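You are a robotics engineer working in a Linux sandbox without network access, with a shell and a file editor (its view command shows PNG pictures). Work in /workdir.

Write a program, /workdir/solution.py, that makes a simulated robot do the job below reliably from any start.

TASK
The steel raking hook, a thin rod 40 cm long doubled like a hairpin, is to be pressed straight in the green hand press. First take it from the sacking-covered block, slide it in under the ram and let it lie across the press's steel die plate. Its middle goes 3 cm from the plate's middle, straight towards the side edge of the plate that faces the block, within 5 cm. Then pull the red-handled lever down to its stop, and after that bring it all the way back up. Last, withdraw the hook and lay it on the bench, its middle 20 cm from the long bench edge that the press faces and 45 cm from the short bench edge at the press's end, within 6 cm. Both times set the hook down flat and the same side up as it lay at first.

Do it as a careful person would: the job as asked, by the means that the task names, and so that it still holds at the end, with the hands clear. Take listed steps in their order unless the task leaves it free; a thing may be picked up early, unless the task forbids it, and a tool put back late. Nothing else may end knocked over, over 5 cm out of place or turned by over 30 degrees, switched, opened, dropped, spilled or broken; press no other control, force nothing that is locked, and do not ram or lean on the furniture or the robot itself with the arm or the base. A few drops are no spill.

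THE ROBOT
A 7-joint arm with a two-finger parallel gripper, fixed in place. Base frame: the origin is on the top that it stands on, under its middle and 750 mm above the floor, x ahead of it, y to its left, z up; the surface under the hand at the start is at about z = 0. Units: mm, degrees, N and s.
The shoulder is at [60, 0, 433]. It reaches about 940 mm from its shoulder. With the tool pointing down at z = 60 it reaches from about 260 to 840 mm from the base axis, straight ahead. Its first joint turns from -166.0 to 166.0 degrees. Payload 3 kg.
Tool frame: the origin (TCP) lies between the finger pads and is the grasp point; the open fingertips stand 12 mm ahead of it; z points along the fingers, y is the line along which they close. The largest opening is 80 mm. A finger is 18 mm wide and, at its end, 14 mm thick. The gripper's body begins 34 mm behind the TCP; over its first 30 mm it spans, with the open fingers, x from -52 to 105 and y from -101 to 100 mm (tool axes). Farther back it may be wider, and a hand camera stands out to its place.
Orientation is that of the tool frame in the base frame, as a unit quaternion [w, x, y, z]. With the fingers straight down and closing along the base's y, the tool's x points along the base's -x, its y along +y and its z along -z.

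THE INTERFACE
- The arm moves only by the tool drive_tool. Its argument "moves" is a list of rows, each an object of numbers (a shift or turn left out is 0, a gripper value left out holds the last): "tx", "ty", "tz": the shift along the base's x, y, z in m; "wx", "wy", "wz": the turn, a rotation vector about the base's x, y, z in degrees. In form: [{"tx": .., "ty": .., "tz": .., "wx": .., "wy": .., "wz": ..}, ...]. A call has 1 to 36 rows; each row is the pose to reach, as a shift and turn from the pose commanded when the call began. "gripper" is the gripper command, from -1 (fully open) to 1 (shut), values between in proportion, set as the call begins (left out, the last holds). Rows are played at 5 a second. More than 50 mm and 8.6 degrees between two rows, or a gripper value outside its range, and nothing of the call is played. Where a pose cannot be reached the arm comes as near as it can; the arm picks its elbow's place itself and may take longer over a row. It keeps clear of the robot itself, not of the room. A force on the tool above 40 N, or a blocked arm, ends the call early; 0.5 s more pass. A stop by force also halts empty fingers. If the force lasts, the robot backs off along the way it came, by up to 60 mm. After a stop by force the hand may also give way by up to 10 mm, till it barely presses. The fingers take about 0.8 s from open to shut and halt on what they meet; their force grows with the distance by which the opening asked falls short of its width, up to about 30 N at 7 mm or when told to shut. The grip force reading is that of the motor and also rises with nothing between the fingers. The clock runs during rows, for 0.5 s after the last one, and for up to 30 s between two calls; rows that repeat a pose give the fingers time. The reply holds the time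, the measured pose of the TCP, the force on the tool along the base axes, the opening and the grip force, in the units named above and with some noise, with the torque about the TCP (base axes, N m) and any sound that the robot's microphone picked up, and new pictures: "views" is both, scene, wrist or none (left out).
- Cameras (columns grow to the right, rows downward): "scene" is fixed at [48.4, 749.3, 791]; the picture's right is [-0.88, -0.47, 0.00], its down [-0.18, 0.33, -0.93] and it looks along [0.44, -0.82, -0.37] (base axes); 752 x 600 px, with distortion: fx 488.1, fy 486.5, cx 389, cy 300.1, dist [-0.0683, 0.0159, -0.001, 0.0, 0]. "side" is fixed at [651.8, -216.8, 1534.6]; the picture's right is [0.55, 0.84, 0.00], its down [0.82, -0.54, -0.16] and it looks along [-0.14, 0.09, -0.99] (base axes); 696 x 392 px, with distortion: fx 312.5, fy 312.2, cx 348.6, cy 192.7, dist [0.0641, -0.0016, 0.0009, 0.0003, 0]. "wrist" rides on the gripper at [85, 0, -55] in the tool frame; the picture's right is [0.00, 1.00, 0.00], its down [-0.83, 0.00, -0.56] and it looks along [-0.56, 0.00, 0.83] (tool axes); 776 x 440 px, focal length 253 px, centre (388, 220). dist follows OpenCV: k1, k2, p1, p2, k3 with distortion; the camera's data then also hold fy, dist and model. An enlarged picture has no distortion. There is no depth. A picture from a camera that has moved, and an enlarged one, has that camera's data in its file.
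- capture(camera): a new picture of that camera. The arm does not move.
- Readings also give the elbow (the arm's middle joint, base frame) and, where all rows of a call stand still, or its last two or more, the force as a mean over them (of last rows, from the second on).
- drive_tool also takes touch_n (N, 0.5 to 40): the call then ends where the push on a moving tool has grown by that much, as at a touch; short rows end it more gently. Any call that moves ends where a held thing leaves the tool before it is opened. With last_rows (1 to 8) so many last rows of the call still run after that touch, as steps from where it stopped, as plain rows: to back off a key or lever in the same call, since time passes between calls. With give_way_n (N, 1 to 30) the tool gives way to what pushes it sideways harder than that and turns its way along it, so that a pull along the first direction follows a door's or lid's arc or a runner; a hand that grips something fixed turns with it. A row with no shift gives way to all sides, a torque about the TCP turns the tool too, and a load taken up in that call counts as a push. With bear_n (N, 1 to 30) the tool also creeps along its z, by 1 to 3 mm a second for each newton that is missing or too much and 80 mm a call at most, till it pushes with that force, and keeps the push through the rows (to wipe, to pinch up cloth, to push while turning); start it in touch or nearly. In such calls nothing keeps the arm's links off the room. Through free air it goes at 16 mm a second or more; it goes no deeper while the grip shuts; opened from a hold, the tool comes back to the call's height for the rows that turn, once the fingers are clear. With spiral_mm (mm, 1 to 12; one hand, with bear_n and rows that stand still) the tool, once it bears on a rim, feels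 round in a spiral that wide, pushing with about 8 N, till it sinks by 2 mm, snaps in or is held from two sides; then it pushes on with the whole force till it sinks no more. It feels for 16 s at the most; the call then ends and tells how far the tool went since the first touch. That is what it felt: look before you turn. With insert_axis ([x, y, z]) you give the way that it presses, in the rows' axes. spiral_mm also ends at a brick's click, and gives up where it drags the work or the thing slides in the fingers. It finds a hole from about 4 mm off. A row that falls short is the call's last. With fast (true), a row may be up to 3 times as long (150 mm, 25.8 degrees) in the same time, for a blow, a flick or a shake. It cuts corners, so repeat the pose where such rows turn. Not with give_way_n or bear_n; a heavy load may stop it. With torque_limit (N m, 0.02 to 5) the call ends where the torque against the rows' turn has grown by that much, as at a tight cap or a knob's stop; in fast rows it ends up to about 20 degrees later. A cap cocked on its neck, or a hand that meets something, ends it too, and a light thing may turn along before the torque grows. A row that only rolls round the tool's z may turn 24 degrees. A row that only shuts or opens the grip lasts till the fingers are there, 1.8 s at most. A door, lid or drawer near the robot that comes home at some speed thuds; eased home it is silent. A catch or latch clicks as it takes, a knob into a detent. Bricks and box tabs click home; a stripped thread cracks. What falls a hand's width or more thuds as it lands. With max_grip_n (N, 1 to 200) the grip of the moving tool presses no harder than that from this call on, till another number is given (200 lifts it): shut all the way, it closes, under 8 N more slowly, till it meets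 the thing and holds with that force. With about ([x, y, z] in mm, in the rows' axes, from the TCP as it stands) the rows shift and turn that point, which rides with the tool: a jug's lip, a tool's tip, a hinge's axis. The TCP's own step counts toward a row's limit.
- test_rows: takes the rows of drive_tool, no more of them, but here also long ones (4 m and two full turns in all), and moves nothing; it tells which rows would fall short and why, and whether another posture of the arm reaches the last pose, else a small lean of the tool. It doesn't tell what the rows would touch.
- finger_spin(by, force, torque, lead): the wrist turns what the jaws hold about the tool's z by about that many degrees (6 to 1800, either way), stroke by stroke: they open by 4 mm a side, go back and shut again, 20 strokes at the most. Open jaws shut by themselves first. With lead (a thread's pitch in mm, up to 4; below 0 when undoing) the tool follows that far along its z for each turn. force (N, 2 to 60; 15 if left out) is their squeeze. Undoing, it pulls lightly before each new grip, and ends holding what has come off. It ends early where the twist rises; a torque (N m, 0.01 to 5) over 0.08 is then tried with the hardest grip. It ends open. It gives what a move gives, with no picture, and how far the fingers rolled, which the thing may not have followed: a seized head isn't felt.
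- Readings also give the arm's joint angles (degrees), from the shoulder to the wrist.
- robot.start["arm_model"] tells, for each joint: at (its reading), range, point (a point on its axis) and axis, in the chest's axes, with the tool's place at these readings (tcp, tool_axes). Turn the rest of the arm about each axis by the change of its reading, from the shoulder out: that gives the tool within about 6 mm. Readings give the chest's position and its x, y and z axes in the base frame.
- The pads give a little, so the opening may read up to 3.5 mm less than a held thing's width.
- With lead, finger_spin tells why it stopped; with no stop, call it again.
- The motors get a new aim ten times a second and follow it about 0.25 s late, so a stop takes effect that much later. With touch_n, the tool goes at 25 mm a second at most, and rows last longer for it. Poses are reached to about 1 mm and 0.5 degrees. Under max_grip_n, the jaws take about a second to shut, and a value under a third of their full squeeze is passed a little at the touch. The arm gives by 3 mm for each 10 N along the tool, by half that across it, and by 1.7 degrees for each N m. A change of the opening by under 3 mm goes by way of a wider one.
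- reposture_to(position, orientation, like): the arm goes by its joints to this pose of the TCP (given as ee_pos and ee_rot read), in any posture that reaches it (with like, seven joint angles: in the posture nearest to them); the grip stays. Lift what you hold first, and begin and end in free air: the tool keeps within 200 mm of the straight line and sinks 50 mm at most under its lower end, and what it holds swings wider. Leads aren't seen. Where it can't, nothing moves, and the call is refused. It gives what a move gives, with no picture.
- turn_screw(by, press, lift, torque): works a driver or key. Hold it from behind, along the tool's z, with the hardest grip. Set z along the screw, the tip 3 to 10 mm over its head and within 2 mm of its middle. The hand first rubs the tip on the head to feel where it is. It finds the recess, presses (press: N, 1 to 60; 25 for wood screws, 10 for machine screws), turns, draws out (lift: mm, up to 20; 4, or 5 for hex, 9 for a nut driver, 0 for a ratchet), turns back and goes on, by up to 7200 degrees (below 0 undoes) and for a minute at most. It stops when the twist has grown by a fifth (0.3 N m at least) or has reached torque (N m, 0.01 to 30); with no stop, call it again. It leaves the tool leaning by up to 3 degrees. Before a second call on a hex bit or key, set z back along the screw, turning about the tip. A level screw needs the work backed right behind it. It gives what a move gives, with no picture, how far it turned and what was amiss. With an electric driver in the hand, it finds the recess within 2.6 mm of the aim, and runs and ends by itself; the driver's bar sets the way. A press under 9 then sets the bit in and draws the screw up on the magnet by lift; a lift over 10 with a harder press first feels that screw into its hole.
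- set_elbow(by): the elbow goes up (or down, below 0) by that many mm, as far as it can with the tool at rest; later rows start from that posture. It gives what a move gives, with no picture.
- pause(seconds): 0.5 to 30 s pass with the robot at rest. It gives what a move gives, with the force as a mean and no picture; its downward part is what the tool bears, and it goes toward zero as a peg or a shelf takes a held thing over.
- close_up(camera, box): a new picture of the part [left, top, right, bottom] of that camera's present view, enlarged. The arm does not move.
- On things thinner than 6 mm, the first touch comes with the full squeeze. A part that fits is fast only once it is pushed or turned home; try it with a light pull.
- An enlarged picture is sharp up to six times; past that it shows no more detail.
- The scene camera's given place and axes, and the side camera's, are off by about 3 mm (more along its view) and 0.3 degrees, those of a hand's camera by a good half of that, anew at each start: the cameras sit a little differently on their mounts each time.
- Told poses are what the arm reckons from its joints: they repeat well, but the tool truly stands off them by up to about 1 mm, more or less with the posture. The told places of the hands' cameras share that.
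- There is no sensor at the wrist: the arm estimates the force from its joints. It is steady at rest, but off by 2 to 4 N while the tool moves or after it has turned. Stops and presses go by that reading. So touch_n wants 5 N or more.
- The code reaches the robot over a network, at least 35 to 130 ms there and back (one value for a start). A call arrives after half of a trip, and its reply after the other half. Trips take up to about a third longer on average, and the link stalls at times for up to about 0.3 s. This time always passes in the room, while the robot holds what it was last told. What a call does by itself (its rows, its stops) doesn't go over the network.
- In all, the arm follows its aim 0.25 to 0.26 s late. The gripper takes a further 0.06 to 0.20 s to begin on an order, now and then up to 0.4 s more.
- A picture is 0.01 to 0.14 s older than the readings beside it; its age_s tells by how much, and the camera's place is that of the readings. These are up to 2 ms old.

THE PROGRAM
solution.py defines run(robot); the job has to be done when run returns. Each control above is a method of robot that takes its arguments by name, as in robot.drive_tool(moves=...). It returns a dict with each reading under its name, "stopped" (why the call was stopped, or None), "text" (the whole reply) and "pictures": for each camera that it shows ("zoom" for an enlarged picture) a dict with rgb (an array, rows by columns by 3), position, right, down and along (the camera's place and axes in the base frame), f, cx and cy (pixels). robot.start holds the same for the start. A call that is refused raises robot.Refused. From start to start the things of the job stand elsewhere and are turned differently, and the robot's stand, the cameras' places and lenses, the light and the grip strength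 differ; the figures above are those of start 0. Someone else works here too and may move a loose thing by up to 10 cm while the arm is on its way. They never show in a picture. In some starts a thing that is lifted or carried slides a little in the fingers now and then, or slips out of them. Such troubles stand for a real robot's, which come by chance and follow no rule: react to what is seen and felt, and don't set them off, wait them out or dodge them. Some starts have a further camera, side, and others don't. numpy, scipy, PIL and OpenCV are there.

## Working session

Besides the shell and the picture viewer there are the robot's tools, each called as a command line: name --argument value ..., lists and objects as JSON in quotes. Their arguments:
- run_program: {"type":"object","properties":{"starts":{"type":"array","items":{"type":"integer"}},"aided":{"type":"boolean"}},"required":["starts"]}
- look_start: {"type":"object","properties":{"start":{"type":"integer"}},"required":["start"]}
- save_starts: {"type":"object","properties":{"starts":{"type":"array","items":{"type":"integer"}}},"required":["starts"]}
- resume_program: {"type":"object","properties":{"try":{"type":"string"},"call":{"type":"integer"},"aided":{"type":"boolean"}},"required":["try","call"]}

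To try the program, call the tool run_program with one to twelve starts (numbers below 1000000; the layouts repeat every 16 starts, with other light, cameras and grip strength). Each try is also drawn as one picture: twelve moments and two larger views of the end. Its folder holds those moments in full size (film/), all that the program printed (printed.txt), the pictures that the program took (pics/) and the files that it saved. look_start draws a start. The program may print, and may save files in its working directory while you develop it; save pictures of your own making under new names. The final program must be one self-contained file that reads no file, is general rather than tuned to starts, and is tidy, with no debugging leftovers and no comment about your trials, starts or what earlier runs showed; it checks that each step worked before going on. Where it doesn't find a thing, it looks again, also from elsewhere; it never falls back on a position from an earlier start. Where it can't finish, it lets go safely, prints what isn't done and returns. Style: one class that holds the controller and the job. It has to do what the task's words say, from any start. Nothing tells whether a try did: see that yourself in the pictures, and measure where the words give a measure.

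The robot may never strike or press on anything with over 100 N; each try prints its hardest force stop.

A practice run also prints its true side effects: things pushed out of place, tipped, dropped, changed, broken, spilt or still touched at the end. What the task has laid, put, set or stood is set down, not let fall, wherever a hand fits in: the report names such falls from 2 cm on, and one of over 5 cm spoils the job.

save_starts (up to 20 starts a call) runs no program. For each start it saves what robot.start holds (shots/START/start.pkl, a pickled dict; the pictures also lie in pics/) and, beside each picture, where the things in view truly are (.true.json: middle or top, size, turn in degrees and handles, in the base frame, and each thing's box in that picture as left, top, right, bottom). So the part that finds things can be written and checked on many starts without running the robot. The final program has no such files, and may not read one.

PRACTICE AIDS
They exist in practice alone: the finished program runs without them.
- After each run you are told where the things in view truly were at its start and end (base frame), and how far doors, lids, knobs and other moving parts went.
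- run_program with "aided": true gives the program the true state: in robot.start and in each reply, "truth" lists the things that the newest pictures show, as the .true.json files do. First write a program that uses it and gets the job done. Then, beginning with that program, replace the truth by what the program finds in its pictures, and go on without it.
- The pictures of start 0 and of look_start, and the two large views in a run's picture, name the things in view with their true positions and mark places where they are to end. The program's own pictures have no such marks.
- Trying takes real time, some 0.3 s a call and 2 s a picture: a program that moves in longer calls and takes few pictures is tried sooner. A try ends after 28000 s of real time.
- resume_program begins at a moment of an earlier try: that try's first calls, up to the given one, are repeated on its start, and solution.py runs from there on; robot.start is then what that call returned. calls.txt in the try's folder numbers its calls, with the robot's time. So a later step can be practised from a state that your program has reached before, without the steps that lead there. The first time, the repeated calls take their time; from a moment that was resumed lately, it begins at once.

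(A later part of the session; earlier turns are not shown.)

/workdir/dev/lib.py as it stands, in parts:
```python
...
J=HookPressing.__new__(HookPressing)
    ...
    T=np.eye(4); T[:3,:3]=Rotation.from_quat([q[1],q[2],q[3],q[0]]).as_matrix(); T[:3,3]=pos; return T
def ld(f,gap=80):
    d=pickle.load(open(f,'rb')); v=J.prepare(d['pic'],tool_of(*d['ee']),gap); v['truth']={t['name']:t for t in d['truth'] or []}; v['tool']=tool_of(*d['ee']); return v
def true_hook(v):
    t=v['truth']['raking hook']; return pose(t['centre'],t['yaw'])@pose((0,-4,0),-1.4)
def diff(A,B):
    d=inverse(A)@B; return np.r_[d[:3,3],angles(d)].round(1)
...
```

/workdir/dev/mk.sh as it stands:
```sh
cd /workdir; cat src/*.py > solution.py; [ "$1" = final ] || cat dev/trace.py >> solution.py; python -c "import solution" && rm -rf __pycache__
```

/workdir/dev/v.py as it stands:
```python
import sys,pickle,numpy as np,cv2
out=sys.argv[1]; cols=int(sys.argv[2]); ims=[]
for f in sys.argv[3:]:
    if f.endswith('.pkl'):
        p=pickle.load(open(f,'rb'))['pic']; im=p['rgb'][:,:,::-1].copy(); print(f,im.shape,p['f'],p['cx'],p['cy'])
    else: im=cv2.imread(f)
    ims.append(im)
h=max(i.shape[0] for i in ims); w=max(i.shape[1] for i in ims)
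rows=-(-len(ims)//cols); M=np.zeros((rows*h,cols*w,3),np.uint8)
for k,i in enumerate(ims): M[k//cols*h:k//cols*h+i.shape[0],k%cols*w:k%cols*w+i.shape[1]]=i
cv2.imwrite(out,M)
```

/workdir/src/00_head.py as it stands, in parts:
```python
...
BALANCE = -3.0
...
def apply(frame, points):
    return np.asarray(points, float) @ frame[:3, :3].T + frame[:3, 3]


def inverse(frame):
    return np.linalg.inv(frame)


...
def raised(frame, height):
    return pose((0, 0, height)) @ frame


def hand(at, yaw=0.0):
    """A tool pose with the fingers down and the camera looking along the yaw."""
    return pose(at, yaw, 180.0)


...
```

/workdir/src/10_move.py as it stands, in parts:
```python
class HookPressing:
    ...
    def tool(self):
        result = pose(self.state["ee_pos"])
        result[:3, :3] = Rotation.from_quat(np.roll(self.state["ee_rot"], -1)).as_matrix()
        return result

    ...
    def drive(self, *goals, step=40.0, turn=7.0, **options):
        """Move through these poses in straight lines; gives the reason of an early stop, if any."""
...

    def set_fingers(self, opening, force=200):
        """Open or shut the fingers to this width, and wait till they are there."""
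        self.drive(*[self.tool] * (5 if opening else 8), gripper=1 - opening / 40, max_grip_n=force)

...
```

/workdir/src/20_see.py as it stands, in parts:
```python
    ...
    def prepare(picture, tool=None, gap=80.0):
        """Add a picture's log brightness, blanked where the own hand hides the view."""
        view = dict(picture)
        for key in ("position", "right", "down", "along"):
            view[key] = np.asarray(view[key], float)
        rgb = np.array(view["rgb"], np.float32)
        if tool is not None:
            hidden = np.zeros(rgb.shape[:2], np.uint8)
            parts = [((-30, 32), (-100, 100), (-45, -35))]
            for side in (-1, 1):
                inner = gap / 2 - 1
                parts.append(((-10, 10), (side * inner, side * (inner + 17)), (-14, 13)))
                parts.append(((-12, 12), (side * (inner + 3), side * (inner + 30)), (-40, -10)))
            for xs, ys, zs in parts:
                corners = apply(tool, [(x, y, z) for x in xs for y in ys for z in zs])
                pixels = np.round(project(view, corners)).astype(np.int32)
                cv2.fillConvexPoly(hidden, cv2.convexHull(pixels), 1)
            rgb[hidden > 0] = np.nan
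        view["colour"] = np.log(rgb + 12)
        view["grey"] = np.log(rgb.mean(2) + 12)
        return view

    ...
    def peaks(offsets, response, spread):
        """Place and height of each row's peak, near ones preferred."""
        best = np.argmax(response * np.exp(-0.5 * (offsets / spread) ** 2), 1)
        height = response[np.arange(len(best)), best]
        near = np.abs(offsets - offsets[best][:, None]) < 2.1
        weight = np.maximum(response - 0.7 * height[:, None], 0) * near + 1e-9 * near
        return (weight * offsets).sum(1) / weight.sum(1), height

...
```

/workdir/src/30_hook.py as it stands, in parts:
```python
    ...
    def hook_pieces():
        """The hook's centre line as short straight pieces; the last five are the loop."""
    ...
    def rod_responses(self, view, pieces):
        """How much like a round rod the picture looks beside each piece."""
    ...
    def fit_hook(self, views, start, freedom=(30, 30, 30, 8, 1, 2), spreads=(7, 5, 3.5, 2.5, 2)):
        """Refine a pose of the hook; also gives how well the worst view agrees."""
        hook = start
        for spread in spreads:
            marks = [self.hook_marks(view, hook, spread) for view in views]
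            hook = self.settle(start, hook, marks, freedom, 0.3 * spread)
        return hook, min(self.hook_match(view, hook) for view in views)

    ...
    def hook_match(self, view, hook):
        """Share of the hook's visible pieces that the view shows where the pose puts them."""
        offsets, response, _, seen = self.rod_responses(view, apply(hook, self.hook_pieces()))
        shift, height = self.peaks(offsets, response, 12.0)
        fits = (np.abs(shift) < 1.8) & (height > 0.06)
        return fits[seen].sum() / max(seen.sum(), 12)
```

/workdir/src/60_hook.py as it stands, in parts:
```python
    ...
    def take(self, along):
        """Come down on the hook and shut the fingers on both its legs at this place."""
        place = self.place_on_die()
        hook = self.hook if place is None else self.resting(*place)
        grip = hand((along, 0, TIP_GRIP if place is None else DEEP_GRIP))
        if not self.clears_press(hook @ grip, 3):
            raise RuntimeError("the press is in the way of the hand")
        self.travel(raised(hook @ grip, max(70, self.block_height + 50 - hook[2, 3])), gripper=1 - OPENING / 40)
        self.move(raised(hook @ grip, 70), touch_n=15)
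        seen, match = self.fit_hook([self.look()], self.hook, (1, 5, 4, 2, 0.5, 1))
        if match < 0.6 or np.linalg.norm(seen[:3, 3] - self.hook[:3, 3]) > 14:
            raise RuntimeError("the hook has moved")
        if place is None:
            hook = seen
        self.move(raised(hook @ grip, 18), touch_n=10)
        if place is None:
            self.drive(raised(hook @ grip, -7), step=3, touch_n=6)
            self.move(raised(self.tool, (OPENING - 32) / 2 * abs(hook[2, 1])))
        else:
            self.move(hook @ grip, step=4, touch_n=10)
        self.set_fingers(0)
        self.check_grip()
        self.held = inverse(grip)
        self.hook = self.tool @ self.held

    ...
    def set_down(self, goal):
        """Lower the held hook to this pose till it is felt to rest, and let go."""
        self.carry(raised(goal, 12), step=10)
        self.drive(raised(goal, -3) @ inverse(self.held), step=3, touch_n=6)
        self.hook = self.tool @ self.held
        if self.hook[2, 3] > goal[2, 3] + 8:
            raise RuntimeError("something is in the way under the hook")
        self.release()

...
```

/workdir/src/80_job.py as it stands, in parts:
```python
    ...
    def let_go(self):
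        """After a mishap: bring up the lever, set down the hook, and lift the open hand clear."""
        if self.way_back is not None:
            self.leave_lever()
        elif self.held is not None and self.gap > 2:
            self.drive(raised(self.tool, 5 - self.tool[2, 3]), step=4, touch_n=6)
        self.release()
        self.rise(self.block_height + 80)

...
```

```bash
cd /workdir; for s in 17 20; do echo == $s; cut -c1-200 runs/012_start$s/trace.txt | sed -n '/^fetch/,$p' | head -16; done; grep -B6 -A2 "its limit" runs/012_start20/trace.txt | cut -c1-200; python dev/v.py /tmp/m.png 2 runs/012_start17/v13.pkl runs/012_start20/v13.pkl >/dev/null
```

```text
== 17
fetch
take
   #22 drive 34.5 [579.2, 248.8, 266.0] gap 59.9 0.0 F [2.6, -0.2, 2.4] el 710 [ 15  18  10 122  -5  40  74]  
   #23 drive 35.4 [578.4, 248.3, 266.4] gap 59.9 0.1 F [-0.3, 0.0, -1.5] el 710 [ 15  17  10 122  -5  40  74]  
   v12 look
   #25 drive 38.1 [578.2, 248.3, 214.4] gap 59.9 0.0 F [1.4, -0.5, 0.6] el 691 [ 16  23   9 123  -7  34  75]  
   #26 drive 40.4 [578.8, 248.3, 197.5] gap 59.9 0.1 F [1.0, 0.3, 1.1] el 683 [ 16  26   9 122  -7  32  75] stopped in row 9: the force on the tool changed by as much a 
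   #27 drive 41.1 [578.8, 248.3, 197.6] gap 59.9 0.1 F [1.4, 0.3, 1.3] el 683 [ 16  26   9 122  -7  32  75]  
   #28 drive 43.7 [578.8, 247.9, 198.2] gap 31.9 21.5 F [0.8, 0.6, 3.9] el 684 [ 17  25   9 123  -7  31  75]  
   #29 drive 44.8 [579.2, 247.2, 227.7] gap 31.9 20.8 F [-1.9, -0.2, -3.5] el 697 [ 16  22   9 123  -6  35  74]  
watch_held
   v13 look
let_go
   #31 drive 47.4 [579.0, 247.9, 198.0] gap 31.9 21.0 F [-1.6, -0.2, 2.4] el 684 [ 17  25   8 123  -7  31  75] stopped in row 9: the force on the tool changed by as much a 
   #32 drive 49.4 [579.0, 247.9, 198.0] gap 59.9 0.1 F [-0.5, 0.0, 0.9] el 684 [ 17  25   8 123  -7  31  75]  
   #33 drive 50.3 [578.3, 247.3, 267.7] gap 59.9 0.0 F [0.5, 2.0, 0.6] el 711 [ 16  17  10 123  -4  39  73]  
== 20
fetch
take
   #22 drive 40.2 [452.3, 207.5, 263.5] gap 60.1 0.0 F [-1.7, 0.0, 1.1] el 750 [ 12  -1  16 149  -1  31  81]  
   #23 drive 41.0 [451.6, 209.0, 261.9] gap 60.1 0.0 F [2.3, -0.5, -0.3] el 750 [ 12  -1  16 149  -1  31  82]  
   v12 look
   #25 drive 43.6 [450.1, 206.9, 212.7] gap 60.1 0.1 F [-2.0, 0.6, 0.5] el 737 [ 12   7  15 150  -6  22  85]  
   #26 drive 45.8 [450.3, 207.1, 196.7] gap 60.1 0.4 F [0.2, 0.7, 0.2] el 730 [ 13  10  14 149  -8  20  86] stopped in row 8: the force on the tool changed by as much a 
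   #27 drive 46.5 [450.1, 206.2, 196.7] gap 60.1 0.0 F [-0.8, 0.0, -0.7] el 730 [ 13  10  14 149  -8  20  86]  
   #28 drive 49.1 [449.8, 206.4, 197.9] gap 31.7 24.9 F [-0.5, -3.5, 1.5] el 731 [ 13  10  14 149  -8  21  87]  
   #29 drive 50.3 [449.9, 206.4, 227.3] gap 31.7 24.6 F [-0.1, -0.8, -4.9] el 742 [ 12   5  15 149  -4  25  84]  
watch_held
   v13 look
let_go
   #31 drive 52.1 [449.6, 206.4, 212.7] gap 31.7 25.2 F [-0.1, 0.6, 0.6] el 737 [ 13   7  14 149  -6  23  85] stopped in row 5: the force on the tool changed by as much a 
   #32 drive 54.0 [449.6, 206.4, 212.7] gap 59.7 0.0 F [-0.1, 1.1, 2.2] el 737 [ 13   7  14 149  -6  23  85]  
   #33 drive 55.0 [450.0, 206.4, 263.9] gap 59.7 0.0 F [1.9, 1.7, 1.6] el 751 [ 12  -1  16 149   0  31  81]  
   #95 drive 180.2 [443.6, 204.4, 196.6] gap 59.7 0.0 F [0.6, -2.4, -0.5] el 707 [-81 -24 117 148  48  28  47]  
   #96 drive 182.8 [443.6, 203.9, 197.2] gap 31.7 24.7 F [1.5, 0.3, 0.6] el 707 [-80 -24 117 148  47  28  48]  
   #97 drive 183.9 [443.4, 204.1, 226.5] gap 31.7 25.6 F [1.5, -1.2, -5.1] el 721 [-70 -21 104 149  40  31  53]  
watch_held
   v29 look
let_go
   #99 drive 186.4 [443.6, 204.2, 197.2] gap 31.7 25.2 F [0.1, 0.1, 1.8] el 707 [-80 -24 116 148  47  28  48] stopped in row 9: the force on the tool passed its limit at  
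   #100 drive 188.4 [443.6, 204.1, 197.2] gap 59.7 0.1 F [0.0, 0.3, 2.2] el 707 [-80 -24 116 148  47  28  48]  
   #101 drive 189.3 [443.4, 203.8, 263.8] gap 59.7 0.0 F [0.9, 2.1, 0.8] el 730 [-54 -21  87 149  35  36  56]  
```

View /tmp/m.png

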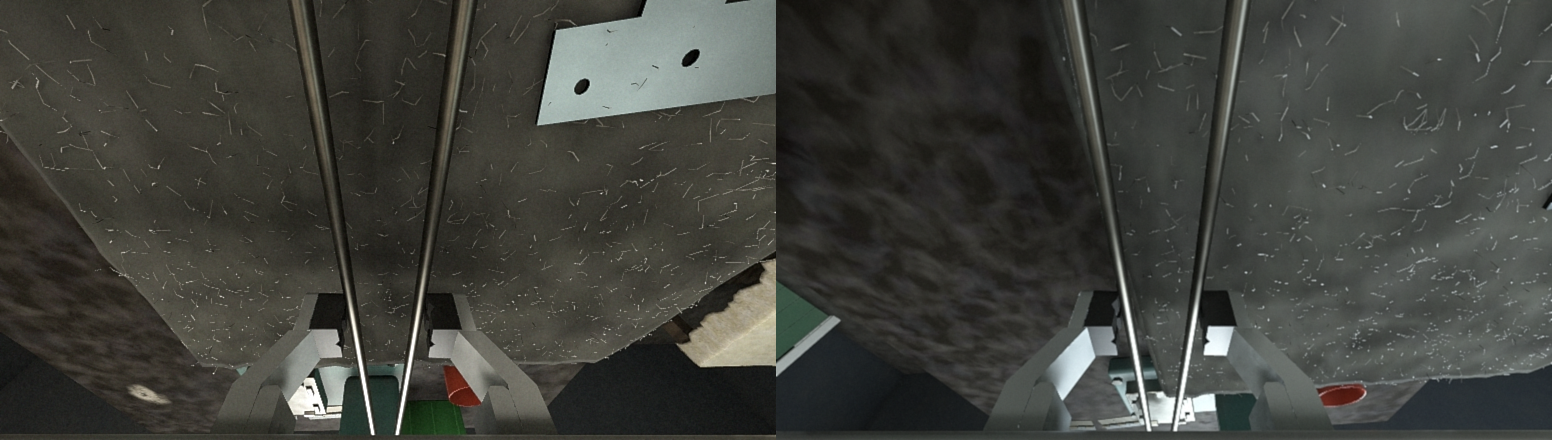

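```bash
cd /workdir; sed -i "s/def ld(f,gap=80):/def ld(f,gap=None):/; s/tool_of(\*d\['ee'\]),gap)/tool_of(*d['ee']),gap or d.get('gap',80))/" dev/lib.py; cat > /tmp/t7.py <<'E'
import sys; sys.path.insert(0,'/workdir/dev')
from lib import *
for s in (17,20):
    v=ld(f'/workdir/runs/012_start{s}/v13.pkl')
    n=v['tool']@inverse(hand((BALANCE,0,9)))
    h,q=J.fit_hook([v],n,(0.5,3,3,2,5,2),(3.5,2.5,2,2)); print(diff(n,h),q,diff(true_hook(v),h))
    o,r,a,seen=J.rod_responses(v,apply(h,J.hook_pieces())); sh,he=J.peaks(o,r,12.); print(seen.astype(int)); print(sh[seen]); print(he[seen])
E
python /tmp/t7.py
```

```text
[-0.  -1.5 -1.3 -0.4  0.6 -0. ] 0.5833333333333334 [ 0.8 -2.   0.4 -0.7  0.1  0.9]
[0 0 0 0 1 1 0 0 0 1 0 0 0 0 0 0 0 0 0 1 1 0 0 1 1 0 0 0 0 0 0 0 0 0 0]
[-0.06  0.11 -0.05 -0.09 -0.02  0.11 -0.72]
[1.16 1.13 1.59 1.12 1.18 1.65 1.86]
[-0.  -1.3 -0.7  0.2 -0.1 -0. ] 0.5833333333333334 [ 0.4 -1.6  0.6 -0.1 -0.9  0.9]
[0 0 0 0 1 1 0 0 0 1 0 0 0 0 0 0 0 0 0 1 1 0 0 1 1 0 0 0 0 0 0 0 0 0 0]
[-0.45  0.42 -0.34 -0.01 -0.08 -0.26 -0.27]
[0.89 1.07 1.13 0.97 1.15 1.4  1.29]
```

```bash
cd /workdir; python - <<'E'
s=open('src/20_see.py').read()
s=s.replace("parts = [((-30, 32), (-100, 100), (-45, -35))]","parts = [((-30, 20), (-100, 100), (-45, -35))]")
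open('src/20_see.py','w').write(s)
s=open('src/30_hook.py').read()
s=s.replace("return fits[seen].sum() / max(seen.sum(), 12)","close_by = np.linalg.norm(view[\"position\"] - hook[:3, 3]) < 130\n        return fits[seen].sum() / max(seen.sum(), 7 if close_by else 14)")
open('src/30_hook.py','w').write(s)
s=open('src/10_move.py').read()
s=s.replace('''    def set_fingers(''','''    def feel_down(self, lowest):
        """Go straight down till something is felt twice at the same height, at most to this one."""
        for _ in range(4):
            height = self.tool[2, 3]
            if not self.drive(raised(self.tool, lowest - height), step=2.5, touch_n=6) or height - self.tool[2, 3] < 1:
                break

    def set_fingers(''')
open('src/10_move.py','w').write(s)
s=open('src/60_hook.py').read()
s=s.replace("self.drive(raised(hook @ grip, -7), step=3, touch_n=6)","self.feel_down((hook @ grip)[2, 3] - 7)")
s=s.replace("self.drive(raised(goal, -3) @ inverse(self.held), step=3, touch_n=6)","self.feel_down(self.tool[2, 3] - 14)")
open('src/60_hook.py','w').write(s)
s=open('src/80_job.py').read()
s=s.replace("self.drive(raised(self.tool, 5 - self.tool[2, 3]), step=4, touch_n=6)","self.feel_down(5)")
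open('src/80_job.py','w').write(s)
E
sh dev/mk.sh; python /tmp/t7.py; python - <<'E'
import sys; sys.path.insert(0,'/workdir/dev')
from lib import *
v=ld('/workdir/runs/012_start17/v13.pkl'); im=v['rgb'][:,:,::-1].copy(); m=np.isnan(v['grey']); im[m,2]=255
w=ld('/workdir/runs/012_start17/v09.pkl'); im2=w['rgb'][:,:,::-1].copy(); m=np.isnan(w['grey']); im2[m,2]=255
cv2.imwrite('/tmp/m.png',np.hstack([im,im2]))
E
```

```text
[-0.  -1.4 -1.1 -0.3  0.1 -0. ] 1.0 [ 0.8 -1.9  0.6 -0.5 -0.4  0.9]
[0 0 0 0 1 1 0 0 0 1 1 0 0 0 0 0 0 0 0 1 1 0 0 1 1 1 1 0 0 0 0 0 0 0 0]
[-0.05  0.1  -0.08  0.23 -0.03 -0.01 -0.06 -0.96 -0.15  0.05]
[1.17 1.13 1.6  1.57 1.13 1.18 1.65 1.9  1.76 1.7 ]
[-0.  -1.5 -0.8 -0.1 -0.2 -0. ] 1.0 [ 0.4 -1.7  0.6 -0.3 -1.   0.9]
[0 0 0 0 1 1 0 0 0 1 1 0 0 0 0 0 0 0 0 1 1 0 0 1 1 1 0 0 0 0 0 0 0 0 0]
[-0.85  0.38 -0.11 -0.48 -0.07 -0.08  0.09  0.14 -0.31]
[0.89 1.08 1.14 1.17 0.95 1.15 1.39 1.3  1.14]
```

View /tmp/m.png

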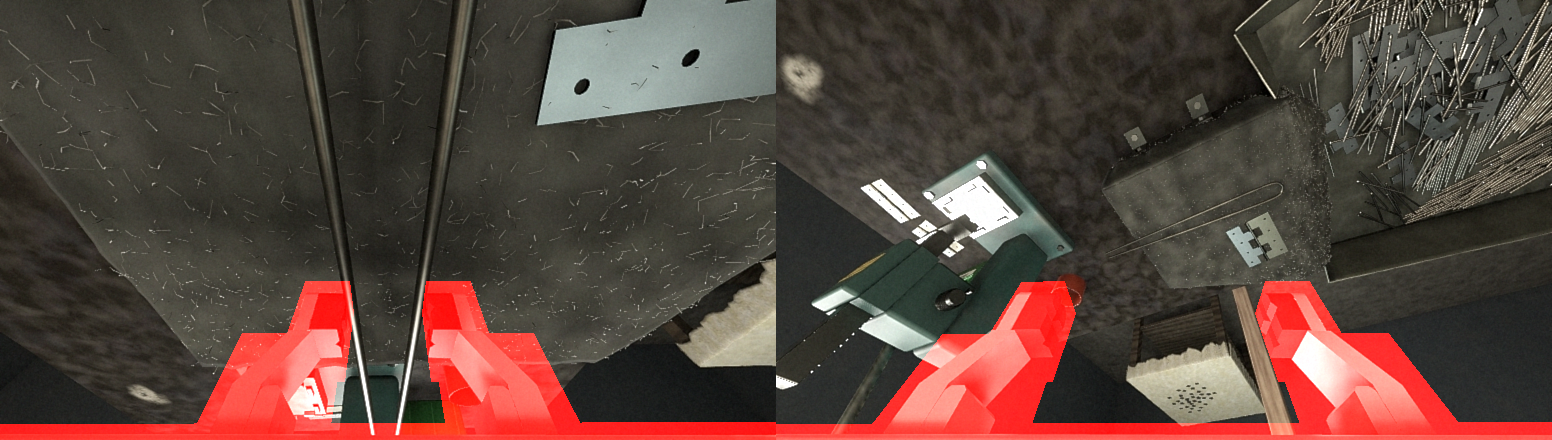

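run_program --starts '[17,20]' --aided true

```text
start 17: the program ran to its end; ended at 259 s after 131 calls; force stops 0; side effects: none; picture: runs/013_start17/film.png
truly, at the start (base frame, mm): raking hook middle [585.0, 250.0, 188.0], turned -43.0 degrees; press die top [799.0, -247.0, 62.0], turned -45.0 degrees; press lever middle [929.0, -211.0, 456.0], turned to -0.0 degrees (shut 0.0, open 85.0); bench's press end top [516.0, -474.0, 0.0], turned -45.0 degrees
truly, at the end (base frame, mm): raking hook middle [546.0, -442.0, 3.0], turned -43.0 degrees; press die top [799.0, -247.0, 62.0], turned -45.0 degrees; press lever middle [929.0, -211.0, 456.0], turned to -0.0 degrees (shut 0.0, open 85.0); bench's press end top [516.0, -474.0, 0.0], turned -45.0 degrees; press ram middle [799.0, -247.0, 281.0], slid to 0.0 (shut 0.0, open 86.0)
truly, parts that move: press lever turns from 0 (shut) to 85 (open) degrees: -0 at the start, -0 to 81.8 on the way, -0 at the end; press ram slides from 0 (shut) to 86 (open) mm: -0 at the start, -0 to 82.7 on the way, 0 at the end; hinge's free leaf turns from 178 (shut) to 0 (open) degrees: -0 at the start, -0 to -0 on the way, -0 at the end; hinge's free leaf turns from 178 (shut) to 0 (open) degrees: -0 at the start, -0 to -0 on the way, -0 at the end; hinge's free leaf turns from 178 (shut) to 0 (open) degrees: -0 at the start, -0 to -0 on the way, -0 at the end
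load_press: the fingers do not hold both legs of the hook
hook lies across the die plate, 1 mm from its place
lever pulled to 82 degrees
hook lies on the bench, 1 mm from its place
done

start 20: the program ran to its end; ended at 279 s after 134 calls; force stops 1, the hardest at 40 N; side effects: none; picture: runs/013_start20/film.png
truly, at the start (base frame, mm): raking hook middle [457.0, 208.0, 188.0], turned -51.0 degrees; press die top [799.0, -247.0, 62.0], turned -45.0 degrees; press lever middle [929.0, -211.0, 456.0], turned to -0.0 degrees (shut 0.0, open 85.0); bench's press end top [516.0, -474.0, 0.0], turned -45.0 degrees
truly, at the end (base frame, mm): raking hook middle [552.0, -446.0, 3.0], turned -43.0 degrees; press die top [799.0, -247.0, 62.0], turned -45.0 degrees; press lever middle [929.0, -211.0, 456.0], turned to -0.0 degrees (shut 0.0, open 85.0); bench's press end top [516.0, -474.0, 0.0], turned -45.0 degrees; press ram middle [799.0, -247.0, 281.0], slid to 0.0 (shut 0.0, open 86.0)
truly, parts that move: press lever turns from 0 (shut) to 85 (open) degrees: -0 at the start, -0 to 81.8 on the way, -0 at the end; press ram slides from 0 (shut) to 86 (open) mm: -0 at the start, -0 to 82.7 on the way, 0 at the end; hinge's free leaf turns from 178 (shut) to 0 (open) degrees: -0 at the start, -0 to -0 on the way, -0 at the end; hinge's free leaf turns from 178 (shut) to 0 (open) degrees: -0 at the start, -0 to -0 on the way, -0 at the end; hinge's free leaf turns from 178 (shut) to 0 (open) degrees: -0 at the start, -0 to -0 on the way, -0 at the end
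load_press: the hook hangs askew in the fingers
hook lies across the die plate, 1 mm from its place
lever pulled to 82 degrees
hook lies on the bench, 2 mm from its place
done
```

```bash
cd /workdir; for s in 17 20; do echo == $s; cut -c1-175 runs/013_start$s/trace.txt | sed -n '/^fetch/,/^work_lever/p' | grep -v " look$" | head -90; done
```

```text
== 17
fetch
take
   #22 drive 35.4 [578.9, 248.1, 265.9] gap 59.9 0.0 F [0.6, 0.0, 1.7] el 709 [ 16  18  10 122  -5  41  74]  
   #23 drive 36.1 [578.9, 248.1, 265.9] gap 59.9 0.1 F [0.1, -1.0, 0.0] el 710 [ 16  18  10 122  -5  40  74]  
   #25 drive 39.0 [578.2, 248.6, 214.1] gap 59.9 0.1 F [0.2, -0.8, 1.7] el 690 [ 17  24   9 122  -7  34  76]  
   #26 drive 41.7 [578.4, 248.4, 197.2] gap 59.9 0.1 F [0.8, 1.8, 1.9] el 683 [ 17  26   8 122  -8  32  76] stopped in row 11: the force on the tool changed by as much  
   #27 drive 42.8 [578.5, 248.5, 197.2] gap 59.9 0.1 F [0.4, 0.8, 1.7] el 683 [ 17  26   8 122  -8  32  76] stopped in row 3: the force on the tool changed by as much a 
   #28 drive 43.6 [578.5, 248.5, 197.2] gap 59.9 0.2 F [0.5, -0.2, 1.4] el 683 [ 17  26   8 122  -8  32  76]  
   #29 drive 46.1 [578.6, 248.3, 197.3] gap 31.9 20.7 F [0.0, 0.5, -1.7] el 683 [ 17  26   9 122  -7  32  75]  
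   #30 drive 47.3 [578.2, 248.4, 227.2] gap 13.4 0.0 F [-1.5, -0.3, -0.4] el 696 [ 16  22   9 122  -6  36  75]  
let_go
   #31 drive 48.0 [578.3, 248.5, 227.5] gap 0.0 16.5 F [2.3, -1.0, -0.8] el 696 [ 16  22   9 122  -6  36  75] stopped in row 1: the held thing left the tool; the commande 
   #32 drive 50.2 [578.2, 248.5, 227.3] gap 59.9 0.0 F [1.7, -1.3, -1.9] el 696 [ 16  22   9 122  -6  36  75]  
   #33 drive 51.0 [578.5, 248.3, 267.9] gap 59.9 0.1 F [0.8, -0.2, 0.1] el 711 [ 16  17  10 122  -5  40  74]  
find_hook
   #34 drive 52.3 [578.0, 248.2, 417.9] gap 59.9 0.0 F [1.6, 0.2, -1.4] el 741 [ 15   5  10 114  -1  60  71]  
   #35 drive 53.7 [552.1, 381.0, 418.5] gap 59.9 0.1 F [0.7, 1.0, 1.2] el 721 [ 24  14  15 103  -4  64  99]  
   spot_hook [  0.5  -2.  -29.9   0.1   0.4  -0.2] 1.0 ([584.0, 249.0, 188.0], -43.0, 0)
   #37 drive 56.8 [444.4, 272.2, 387.5] gap 59.9 0.1 F [0.3, -0.7, 0.3] el 758 [ 21 -10  14 137   3  53  64]  
   spot_hook [ 0.4 -0.  -0.1  0.4  0.1  0.3] 1.0 ([584.0, 249.0, 188.0], -43.0, 0)
   merge_hook [579.7 244.3 188.2 -44.6  -0.4   0.3] 1.0 ([584.0, 249.0, 188.0], -43.0, 0)
fetch
take
   #39 drive 60.0 [578.6, 246.5, 267.5] gap 59.9 0.0 F [0.1, 0.6, 0.3] el 710 [ 17  17   9 122  -4  41  74]  
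   #40 drive 60.8 [577.4, 246.0, 266.9] gap 59.9 0.0 F [1.0, 0.0, -2.4] el 711 [ 17  17   9 123  -5  40  73]  
   #42 drive 63.5 [577.3, 246.7, 214.1] gap 59.9 0.1 F [-0.3, 1.2, 1.7] el 691 [ 18  23   8 123  -6  34  74]  
   #43 drive 65.8 [577.6, 247.2, 197.4] gap 59.9 0.1 F [0.5, -3.4, 0.9] el 684 [ 18  25   7 123  -6  32  74] stopped in row 9: the force on the tool changed by as much a 
   #44 drive 67.0 [577.7, 247.4, 197.4] gap 59.9 0.0 F [0.2, 3.5, 0.6] el 684 [ 18  25   7 123  -6  32  74] stopped in row 3: the force on the tool changed by as much a 
   #45 drive 67.7 [577.7, 247.4, 197.5] gap 59.9 0.2 F [0.3, 3.1, 0.3] el 684 [ 18  25   7 123  -6  32  74]  
   #46 drive 70.3 [577.7, 247.3, 197.4] gap 31.9 20.9 F [0.2, 3.0, -0.5] el 684 [ 18  25   7 123  -6  32  74]  
   #47 drive 71.5 [577.5, 247.1, 227.1] gap 31.9 20.8 F [-0.6, 3.5, -1.8] el 697 [ 18  22   8 123  -5  35  73]  
watch_held
   held [ 3.  -1.4 -9.  -0.2 -0.1 -0. ] at [578.7 244.  218.1 -44.7  -0.2   0.5] ([584.0, 248.0, 217.0], -43.0, 0)
   #49 drive 72.3 [577.7, 247.1, 227.6] gap 31.9 21.1 F [-1.1, 2.9, -3.7] el 696 [ 18  22   8 122  -5  36  73]  
   #50 drive 78.3 [578.2, -266.5, 100.2] gap 31.9 20.3 F [3.5, 2.3, -0.3] el 624 [-20  40  -6 116   9  25  12]  
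rest_on_die
watch_held
   held [ 3.  -1.3 -9.  -0.2  0.5 -0. ] at [ 579.3 -269.6   91.2  -45.4    0.6   -0.6] ([584.0, -266.0, 90.0], -44.0, 1)
   #52 drive 80.5 [698.4, -147.3, 101.0] gap 31.9 20.2 F [-0.8, 2.1, 0.6] el 585 [ -8  48  -6 100   8  32  27]  
watch_held
   held [ 3.  -1.2 -9.  -0.2  0.5 -0. ] at [ 699.8 -150.3   92.   -44.9   -0.     0.6] ([705.0, -147.0, 91.0], -43.0, 0)
   #54 drive 82.8 [698.2, -145.8, 72.2] gap 31.9 20.9 F [0.9, 1.0, -2.2] el 569 [  2  51 -14 106   5  12  35]  
   #55 drive 84.8 [698.5, -145.8, 60.0] gap 31.9 20.8 F [-0.9, 2.2, 0.5] el 559 [  2  53 -13 105   5  11  35] stopped in row 6: the force on the tool changed by as much a 
   #56 drive 85.6 [698.5, -145.8, 60.0] gap 31.9 21.0 F [-1.4, -0.2, 1.8] el 559 [  2  53 -13 105   5  11  34]  
   #57 drive 87.6 [697.4, -146.1, 57.9] gap 59.9 0.0 F [-1.2, 0.5, -1.3] el 558 [  2  53 -13 105   5  11  34]  
find_hook
   #58 drive 89.3 [697.8, -145.7, 251.9] gap 59.9 0.2 F [0.2, -2.5, 0.9] el 675 [  7  28 -20 114   1  27  35]  
   #59 drive 90.6 [672.8, -16.4, 252.8] gap 59.9 0.0 F [-0.5, -1.0, 0.7] el 686 [ 14  25 -16 113   9  43  52]  
   spot_hook [ 0.8 -0.5 -0.8  0.   0.2 -0.4] 1.0 ([706.0, -147.0, 51.0], -43.0, 15)
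   #61 drive 93.2 [567.4, -123.5, 250.7] gap 59.9 0.1 F [-0.5, -3.5, -2.4] el 724 [  3  13 -16 133   6  36  13]  
   spot_hook [0.8 0.2 0.5 0.1 0.1 0.3] 0.97 ([706.0, -147.0, 51.0], -43.0, 15)
   merge_hook [ 701.7 -151.2   52.   -45.   -14.3   -0.2] 0.97 ([706.0, -147.0, 51.0], -43.0, 15)
slide_in
take
   #63 drive 95.7 [632.3, -80.1, 218.8] gap 59.9 0.0 F [0.7, -1.9, -2.7] el 695 [ 16  23 -23 130  -3  18  44]  
   #64 drive 101.0 [631.6, -82.0, 102.1] gap 59.9 0.2 F [-0.6, 0.4, 1.3] el 626 [ 10  40 -16 125   1   6  42]  
   #66 drive 103.7 [631.6, -81.4, 50.0] gap 59.9 0.0 F [-2.4, 0.6, 0.3] el 586 [  9  48 -14 121   2   2  43]  
   #67 drive 105.2 [631.8, -81.3, 31.6] gap 59.9 0.1 F [2.3, 0.3, 0.1] el 571 [  8  51 -14 119   2   1  43]  
   #68 drive 108.3 [631.5, -80.5, 32.1] gap 37.0 20.8 F [3.0, 0.5, 0.1] el 571 [  9  51 -14 119   3   1  43]  
   #69 drive 110.9 [629.7, -80.0, 72.0] gap 37.0 21.2 F [2.1, 1.0, 0.5] el 609 [ -6  43  -2 117   4  20  34]  
   #70 drive 115.8 [706.8, -156.8, 70.8] gap 37.0 21.4 F [-0.5, -1.9, -1.9] el 558 [-11  53  -2  95   4  32  29]  
   #71 drive 117.8 [706.8, -156.8, 70.7] gap 60.2 0.1 F [-0.3, -1.9, -1.4] el 558 [-11  53  -2  95   4  32  29]  
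find_hook
   #72 drive 120.0 [706.6, -157.0, 384.9] gap 60.2 0.0 F [-0.7, -0.3, -1.2] el 693 [-9 23 -5 94  2 63 30]  
   #73 drive 121.3 [749.5, -93.0, 385.4] gap 60.2 0.1 F [-1.0, -1.5, 0.3] el 671 [-4 29 -5 85  2 66 50]  
   spot_hook [ 1.3 -1.1  0.2 -0.2  0.5 -0.3] 0.8 ([782.0, -225.0, 65.0], -43.0, 0)
   #75 drive 123.3 [643.2, -201.0, 385.6] gap 60.2 0.0 F [-0.9, -2.5, -1.5] el 719 [-14  14  -6 106   2  60  10]  
   spot_hook [ 0.7 -0.3  0.6  0.2  0.2  0.4] 0.83 ([782.0, -225.0, 65.0], -43.0, 0)
   merge_hook [ 777.8 -229.5   65.   -45.1    0.1    0.4] 0.8 ([782.0, -225.0, 65.0], -43.0, 0)
work_lever
fetch
take
   #112 drive 227.1 [696.3, -147.9, 244.0] gap 60.2 0.0 F [-1.3, 1.7, 0.7] el 670 [  9  30 -22 114   4  27  33]  
   #113 drive 232.4 [696.9, -148.2, 125.2] gap 60.2 0.0 F [0.3, -0.7, 1.2] el 605 [  4  44 -16 110   8  16  31]  
   #115 drive 235.1 [694.8, -147.8, 74.2] gap 60.2 0.0 F [2.1, -0.1, -0.3] el 570 [  3  51 -14 107   9  11  31]  
   #116 drive 236.6 [696.0, -147.9, 55.8] gap 60.2 0.0 F [-2.7, -0.5, 0.3] el 556 [  3  54 -14 105   9  12  32]  
   #117 drive 239.2 [696.0, -148.0, 56.0] gap 32.2 20.7 F [-1.2, 0.9, -0.9] el 556 [  3  54 -14 105   9  11  32]  
   #118 drive 241.8 [698.7, -148.1, 97.8] gap 32.2 20.6 F [-2.6, 0.7, -1.3] el 582 [-6 48 -8 99 11 33 25]  
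watch_held
   held [ 3.  -1.  -6.   0.2  0.2 -0. ] at [ 700.2 -150.9   91.8  -44.9    0.1    0.4] ([705.0, -147.0, 92.0], -43.0, 1)
   #120 drive 244.2 [578.4, -267.1, 98.1] gap 32.2 21.3 F [-0.2, 1.0, -1.0] el 622 [-19  40  -8 116  12  24   9]  
lay_on_bench
   #121 drive 246.9 [540.7, -443.2, 43.3] gap 31.9 20.3 F [-2.1, -0.3, -2.5] el 544 [-35  56  -8  96  12  29  -5]  
watch_held
   held [ 3.  -0.9 -6.  -0.3  0.3 -0. ] at [ 542.2 -446.    37.3  -45.4   -0.2   -0.2] ([546.0, -442.0, 36.0], -43.0, 4)
   #123 drive 248.2 [541.4, -442.4, 21.9] gap 31.9 19.8 F [-1.8, -0.8, -1.6] el 528 [-35  59  -7  94  12  28  -5]  
   #124 drive 250.1 [540.6, -442.8, 11.6] gap 31.9 19.6 F [0.8, 0.8, -0.1] el 520 [-36  60  -7  93  13  28  -6] stopped in row 6: the force on the tool changed by as much a 
   #125 drive 251.1 [540.7, -442.8, 11.6] gap 31.9 19.8 F [-0.9, 0.7, 0.0] el 519 [-36  60  -7  93  13  28  -6] stopped in row 2: the force on the tool changed by as much a 
   #126 drive 253.1 [540.7, -442.8, 11.6] gap 59.9 0.0 F [-0.8, 1.1, 0.2] el 519 [-36  60  -7  93  13  28  -6]  
find_hook
== 20
fetch
take
   #22 drive 39.3 [451.0, 208.4, 261.5] gap 60.1 0.0 F [-1.5, -0.1, 1.3] el 750 [ 11  -1  17 149   0  31  80]  
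   #23 drive 40.0 [451.8, 207.8, 262.6] gap 60.1 0.1 F [0.9, -0.2, -1.3] el 750 [ 11  -1  17 149   0  30  81]  
   #25 drive 42.9 [449.8, 207.8, 211.5] gap 60.1 0.2 F [1.3, 0.0, -0.3] el 736 [ 11   8  16 149  -7  23  86]  
   #26 drive 45.1 [450.3, 207.5, 197.2] gap 60.1 0.1 F [0.1, -0.2, 1.6] el 730 [ 12  10  15 149  -9  20  88] stopped in row 8: the force on the tool changed by as much a 
   #27 drive 46.2 [450.5, 207.6, 197.2] gap 60.1 0.0 F [-0.7, 1.0, -0.1] el 730 [ 12  10  15 149  -9  20  88] stopped in row 2: the force on the tool changed by as much a 
   #28 drive 46.9 [449.3, 207.7, 197.2] gap 60.1 0.2 F [0.0, -1.5, -1.1] el 730 [ 12  10  15 149  -9  20  88]  
   #29 drive 48.0 [446.4, 205.8, 197.7] gap 31.7 24.8 F [-0.3, -0.2, 0.4] el 731 [ 12  10  15 149  -8  22  87] stopped in row 1: the force on the tool passed its limit at  
   #30 drive 49.1 [445.9, 204.7, 227.7] gap 31.7 0.1 F [-0.9, -0.8, -2.1] el 742 [ 11   4  17 150  -4  26  84]  
watch_held
let_go
   #32 drive 52.4 [446.0, 205.3, 201.7] gap 31.7 0.3 F [0.4, -1.1, 1.3] el 733 [ 11   9  16 149  -8  22  86] stopped in row 12: the force on the tool changed by as much  
   #33 drive 53.8 [446.4, 205.3, 197.4] gap 32.7 2.2 F [0.2, 1.8, 1.9] el 731 [ 12  10  15 149  -8  22  87] stopped in row 4: the force on the tool changed by as much a 
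   #34 drive 55.0 [446.4, 205.3, 197.4] gap 32.7 3.1 F [0.9, -0.9, 0.0] el 731 [ 12  10  15 149  -8  22  87] stopped in row 2: the force on the tool changed by as much a 
   #35 drive 57.0 [446.4, 205.3, 197.4] gap 59.7 0.1 F [1.1, -1.5, -0.4] el 731 [ 12  10  15 149  -8  22  87]  
   #36 drive 57.9 [446.1, 205.3, 263.0] gap 59.7 0.1 F [1.0, -1.6, -1.6] el 751 [ 11  -2  17 149   0  32  81]  
find_hook
   #37 drive 59.3 [446.0, 205.1, 418.6] gap 59.7 0.0 F [1.1, -0.7, -2.0] el 758 [ 12 -19  16 140   5  58  76]  
   #38 drive 65.5 [577.9, 155.7, 418.5] gap 59.7 0.1 F [0.5, 1.0, -3.5] el 750 [  20    0   -3  121    0   60 -125]  
   spot_hook [  2.6   2.9 -30.5  -1.    0.2  -0.6] 0.91 ([452.0, 205.0, 188.0], -52.0, 0)
   #40 drive 73.0 [322.9, 251.0, 388.7] gap 59.7 0.0 F [0.0, -1.2, -1.2] el 736 [ 14 -34  29 154  19  57  69]  
   spot_hook [-2.9 -3.3 -0.9  0.5  0.3  0.2] 1.0 ([452.0, 205.0, 188.0], -52.0, 0)
   merge_hook [448.8 202.8 183.2 -53.4  -0.8   0.3] 0.89 ([452.0, 205.0, 188.0], -52.0, 0)
fetch
take
   #42 drive 76.4 [446.9, 204.2, 261.7] gap 59.7 0.0 F [0.0, 1.0, -0.6] el 751 [ -3  -1  31 149   0  32  82]  
   #43 drive 77.2 [446.8, 205.7, 261.9] gap 59.7 0.1 F [-0.2, -1.2, -0.5] el 751 [ -3  -2  31 150   0  31  82]  
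   #45 drive 79.8 [445.9, 205.0, 212.4] gap 59.7 0.1 F [1.1, -1.3, -0.5] el 737 [ -2   8  29 150 -11  23  89]  
   #46 drive 82.1 [445.5, 204.8, 197.1] gap 59.7 0.2 F [-0.7, 0.9, 1.2] el 731 [ -1  10  27 150 -15  21  92] stopped in row 9: the force on the tool changed by as much a 
   #47 drive 83.2 [445.5, 204.8, 197.2] gap 59.7 0.0 F [0.4, 0.6, -0.5] el 731 [ -1  10  27 150 -15  21  92] stopped in row 2: the force on the tool changed by as much a 
   #48 drive 83.9 [445.5, 204.8, 197.2] gap 59.7 0.0 F [0.2, 0.9, -0.1] el 731 [ -1  10  27 150 -15  21  92]  
   #49 drive 86.5 [445.5, 204.0, 197.5] gap 31.7 25.3 F [0.8, 0.2, 0.6] el 731 [ -1  10  27 150 -15  21  92]  
   #50 drive 87.7 [445.3, 204.3, 227.5] gap 31.7 25.0 F [0.8, -1.7, -1.9] el 742 [ -3   4  30 150  -7  25  86]  
watch_held
   held [ 3.  -1.7 -9.  -0.2 -0.1 -0. ] at [445.9 200.8 218.5 -53.6  -0.9   0.5] ([451.0, 204.0, 217.0], -52.0, 0)
   #52 drive 88.6 [445.5, 204.5, 227.0] gap 31.7 24.5 F [0.7, 0.3, -1.4] el 742 [ -3   5  30 150  -5  26  85]  
   #53 drive 94.3 [578.4, -267.1, 100.8] gap 31.7 25.4 F [-0.3, -1.0, -0.9] el 625 [-30  39   3 117  -4  24  20]  
rest_on_die
watch_held
   held [ 3.  -1.6 -9.  -0.2  0.9 -0. ] at [ 579.4 -270.3   91.7  -45.3    0.9    0.2] ([584.0, -266.0, 91.0], -43.0, 1)
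   #55 drive 96.6 [699.0, -146.7, 101.1] gap 31.7 25.6 F [-1.5, -1.4, -1.5] el 586 [-15  47   2 100  -4  32  35]  
watch_held
   held [ 3.  -1.3 -9.  -0.3  0.9 -0. ] at [ 700.3 -149.9   92.1  -44.9   -0.2   -0.3] ([704.0, -146.0, 91.0], -43.0, 1)
   #57 drive 98.8 [698.7, -145.3, 71.8] gap 31.7 24.8 F [0.9, -1.3, -2.3] el 572 [ -4  50  -9 106  -9  11  45]  
   #58 drive 100.7 [697.7, -145.9, 60.1] gap 31.7 24.6 F [0.8, 0.3, 3.0] el 563 [ -4  52  -9 106  -9  10  45] stopped in row 6: the force on the tool changed by as much a 
   #59 drive 101.9 [697.7, -145.9, 60.1] gap 31.7 25.2 F [-0.2, 0.0, 0.1] el 563 [ -4  52  -9 106  -9  10  45] stopped in row 1: the force on the tool changed by as much a 
   #60 drive 103.9 [697.7, -145.9, 60.1] gap 59.7 0.0 F [-0.6, -0.6, -0.7] el 563 [ -4  52  -9 106  -9  10  45]  
find_hook
   #61 drive 105.4 [697.4, -145.7, 252.1] gap 59.7 0.0 F [-0.5, -0.9, -1.8] el 678 [ -3  27 -10 114  -9  27  41]  
   #62 drive 106.8 [672.2, -16.4, 252.9] gap 59.7 0.1 F [0.1, -1.8, -2.4] el 688 [  3  24  -5 114   3  42  56]  
   spot_hook [-0.6  0.3  0.5 -0.1  0.4 -0.3] 0.89 ([705.0, -147.0, 51.0], -43.0, 14)
   #64 drive 109.4 [566.2, -122.0, 251.7] gap 59.7 0.0 F [-0.1, 1.2, -3.1] el 726 [ -9  12  -4 134   2  35  16]  
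   spot_hook [ 1.7 -0.1 -1.3  0.2  0.1  0.2] 1.0 ([705.0, -147.0, 51.0], -43.0, 14)
   merge_hook [ 700.1 -150.2   51.6  -44.9  -14.3   -0.6] 0.89 ([705.0, -147.0, 51.0], -43.0, 14)
slide_in
take
   #66 drive 111.7 [629.7, -79.8, 214.7] gap 59.7 0.1 F [-1.4, 0.5, -2.4] el 696 [  6  22 -13 130 -13  19  51]  
   #67 drive 116.8 [629.6, -81.0, 101.3] gap 59.7 0.1 F [1.2, -0.8, 3.3] el 628 [  6  39 -14 125 -12   6  53]  
   #69 drive 119.5 [630.4, -79.7, 49.1] gap 59.7 0.0 F [0.8, 1.7, -0.2] el 588 [  5  47 -13 121 -11   2  54]  
   #70 drive 121.0 [630.1, -80.4, 31.4] gap 59.7 0.1 F [0.5, -1.6, -0.9] el 574 [  5  50 -13 119 -11   1  54]  
   #71 drive 123.6 [629.8, -80.3, 31.8] gap 37.0 25.0 F [-0.4, -0.8, -1.3] el 575 [  5  50 -13 119 -11   1  54]  
   #72 drive 126.2 [628.3, -78.1, 71.9] gap 37.0 24.7 F [-0.4, 0.3, -2.8] el 609 [-14  43   5 117 -10  21  44]  
   #73 drive 131.3 [706.6, -157.4, 71.7] gap 37.0 24.5 F [-1.6, 0.7, 0.5] el 558 [-19  53   6  95  -8  33  36]  
   #74 drive 133.3 [706.6, -157.4, 71.7] gap 60.1 0.0 F [-1.5, 0.1, 1.8] el 558 [-19  53   6  95  -8  33  36]  
find_hook
   #75 drive 135.5 [706.4, -157.1, 385.4] gap 60.1 0.2 F [0.0, 0.1, 0.8] el 693 [-20  23   7  94  -3  63  33]  
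   #76 drive 136.8 [749.5, -94.1, 385.3] gap 60.1 0.1 F [-0.5, -1.2, 1.6] el 670 [-14  29   8  85  -4  67  54]  
   spot_hook [ 0.3  1.4 14.3 -0.2 -0.9  0.7] 0.86 ([782.0, -226.0, 65.0], -43.0, 0)
   #78 drive 139.4 [644.3, -198.5, 280.1] gap 60.1 0.0 F [-0.4, -1.7, 0.6] el 694 [-27  22   9 112  -4  46  15]  
   spot_hook [  0.9  -3.5 -11.6   0.3   0.4   0.4] 0.94 ([782.0, -226.0, 65.0], -43.0, 0)
   merge_hook [ 776.9 -229.6   66.9  -45.    -0.6    0.5] 0.77 ([782.0, -226.0, 65.0], -43.0, 0)
work_lever
fetch
take
   #115 drive 247.2 [695.4, -148.4, 238.5] gap 60.1 0.0 F [-2.5, -1.4, -0.1] el 672 [  0  29 -12 114  -5  27  40]  
   #116 drive 252.3 [696.1, -146.9, 125.2] gap 60.1 0.0 F [0.5, -0.5, 0.9] el 610 [ -2  43 -11 110  -4  16  40]  
   #118 drive 255.0 [696.3, -148.4, 74.7] gap 60.1 0.1 F [-1.2, 0.5, -0.5] el 574 [ -2  50 -10 107  -3  12  40]  
   #119 drive 256.6 [695.5, -147.4, 56.4] gap 60.1 0.1 F [-1.0, -0.7, 0.9] el 561 [ -3  53 -10 106  -3  11  40]  
   #120 drive 259.1 [695.5, -147.4, 56.2] gap 32.3 25.3 F [-0.1, 0.1, 0.7] el 560 [ -3  53 -10 106  -3  11  40]  
   #121 drive 261.5 [697.1, -147.5, 98.1] gap 32.3 24.6 F [-0.5, -1.3, -2.9] el 584 [-12  48  -1 100   1  32  31]  
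watch_held
   held [ 3.  -1.1 -6.   0.  -0.2 -0. ] at [ 698.5 -150.4   92.1  -44.7   -0.3    0.2] ([704.0, -148.0, 92.0], -43.0, 0)
   #123 drive 264.0 [578.4, -267.0, 97.7] gap 32.3 24.6 F [0.1, 1.7, -0.8] el 623 [-27  40   0 117   0  24  18]  
lay_on_bench
   #124 drive 266.9 [545.2, -445.4, 43.5] gap 32.3 25.0 F [0.6, 2.0, -0.6] el 542 [-42  56  -1  94   1  30   2]  
watch_held
   held [ 3.  -1.7 -6.   0.1 -0.3 -0. ] at [ 546.1 -448.7   37.5  -44.9   -0.2   -0.2] ([552.0, -446.0, 37.0], -43.0, 0)
   #126 drive 268.2 [545.4, -445.4, 20.8] gap 32.3 25.5 F [-0.3, 0.9, -1.0] el 524 [-42  59  -1  92   1  29   2]  
   #127 drive 270.0 [545.9, -445.6, 12.6] gap 32.3 25.1 F [-1.9, 0.9, 1.3] el 517 [-42  60  -1  91   1  29   2] stopped in row 6: the force on the tool changed by as much a 
```

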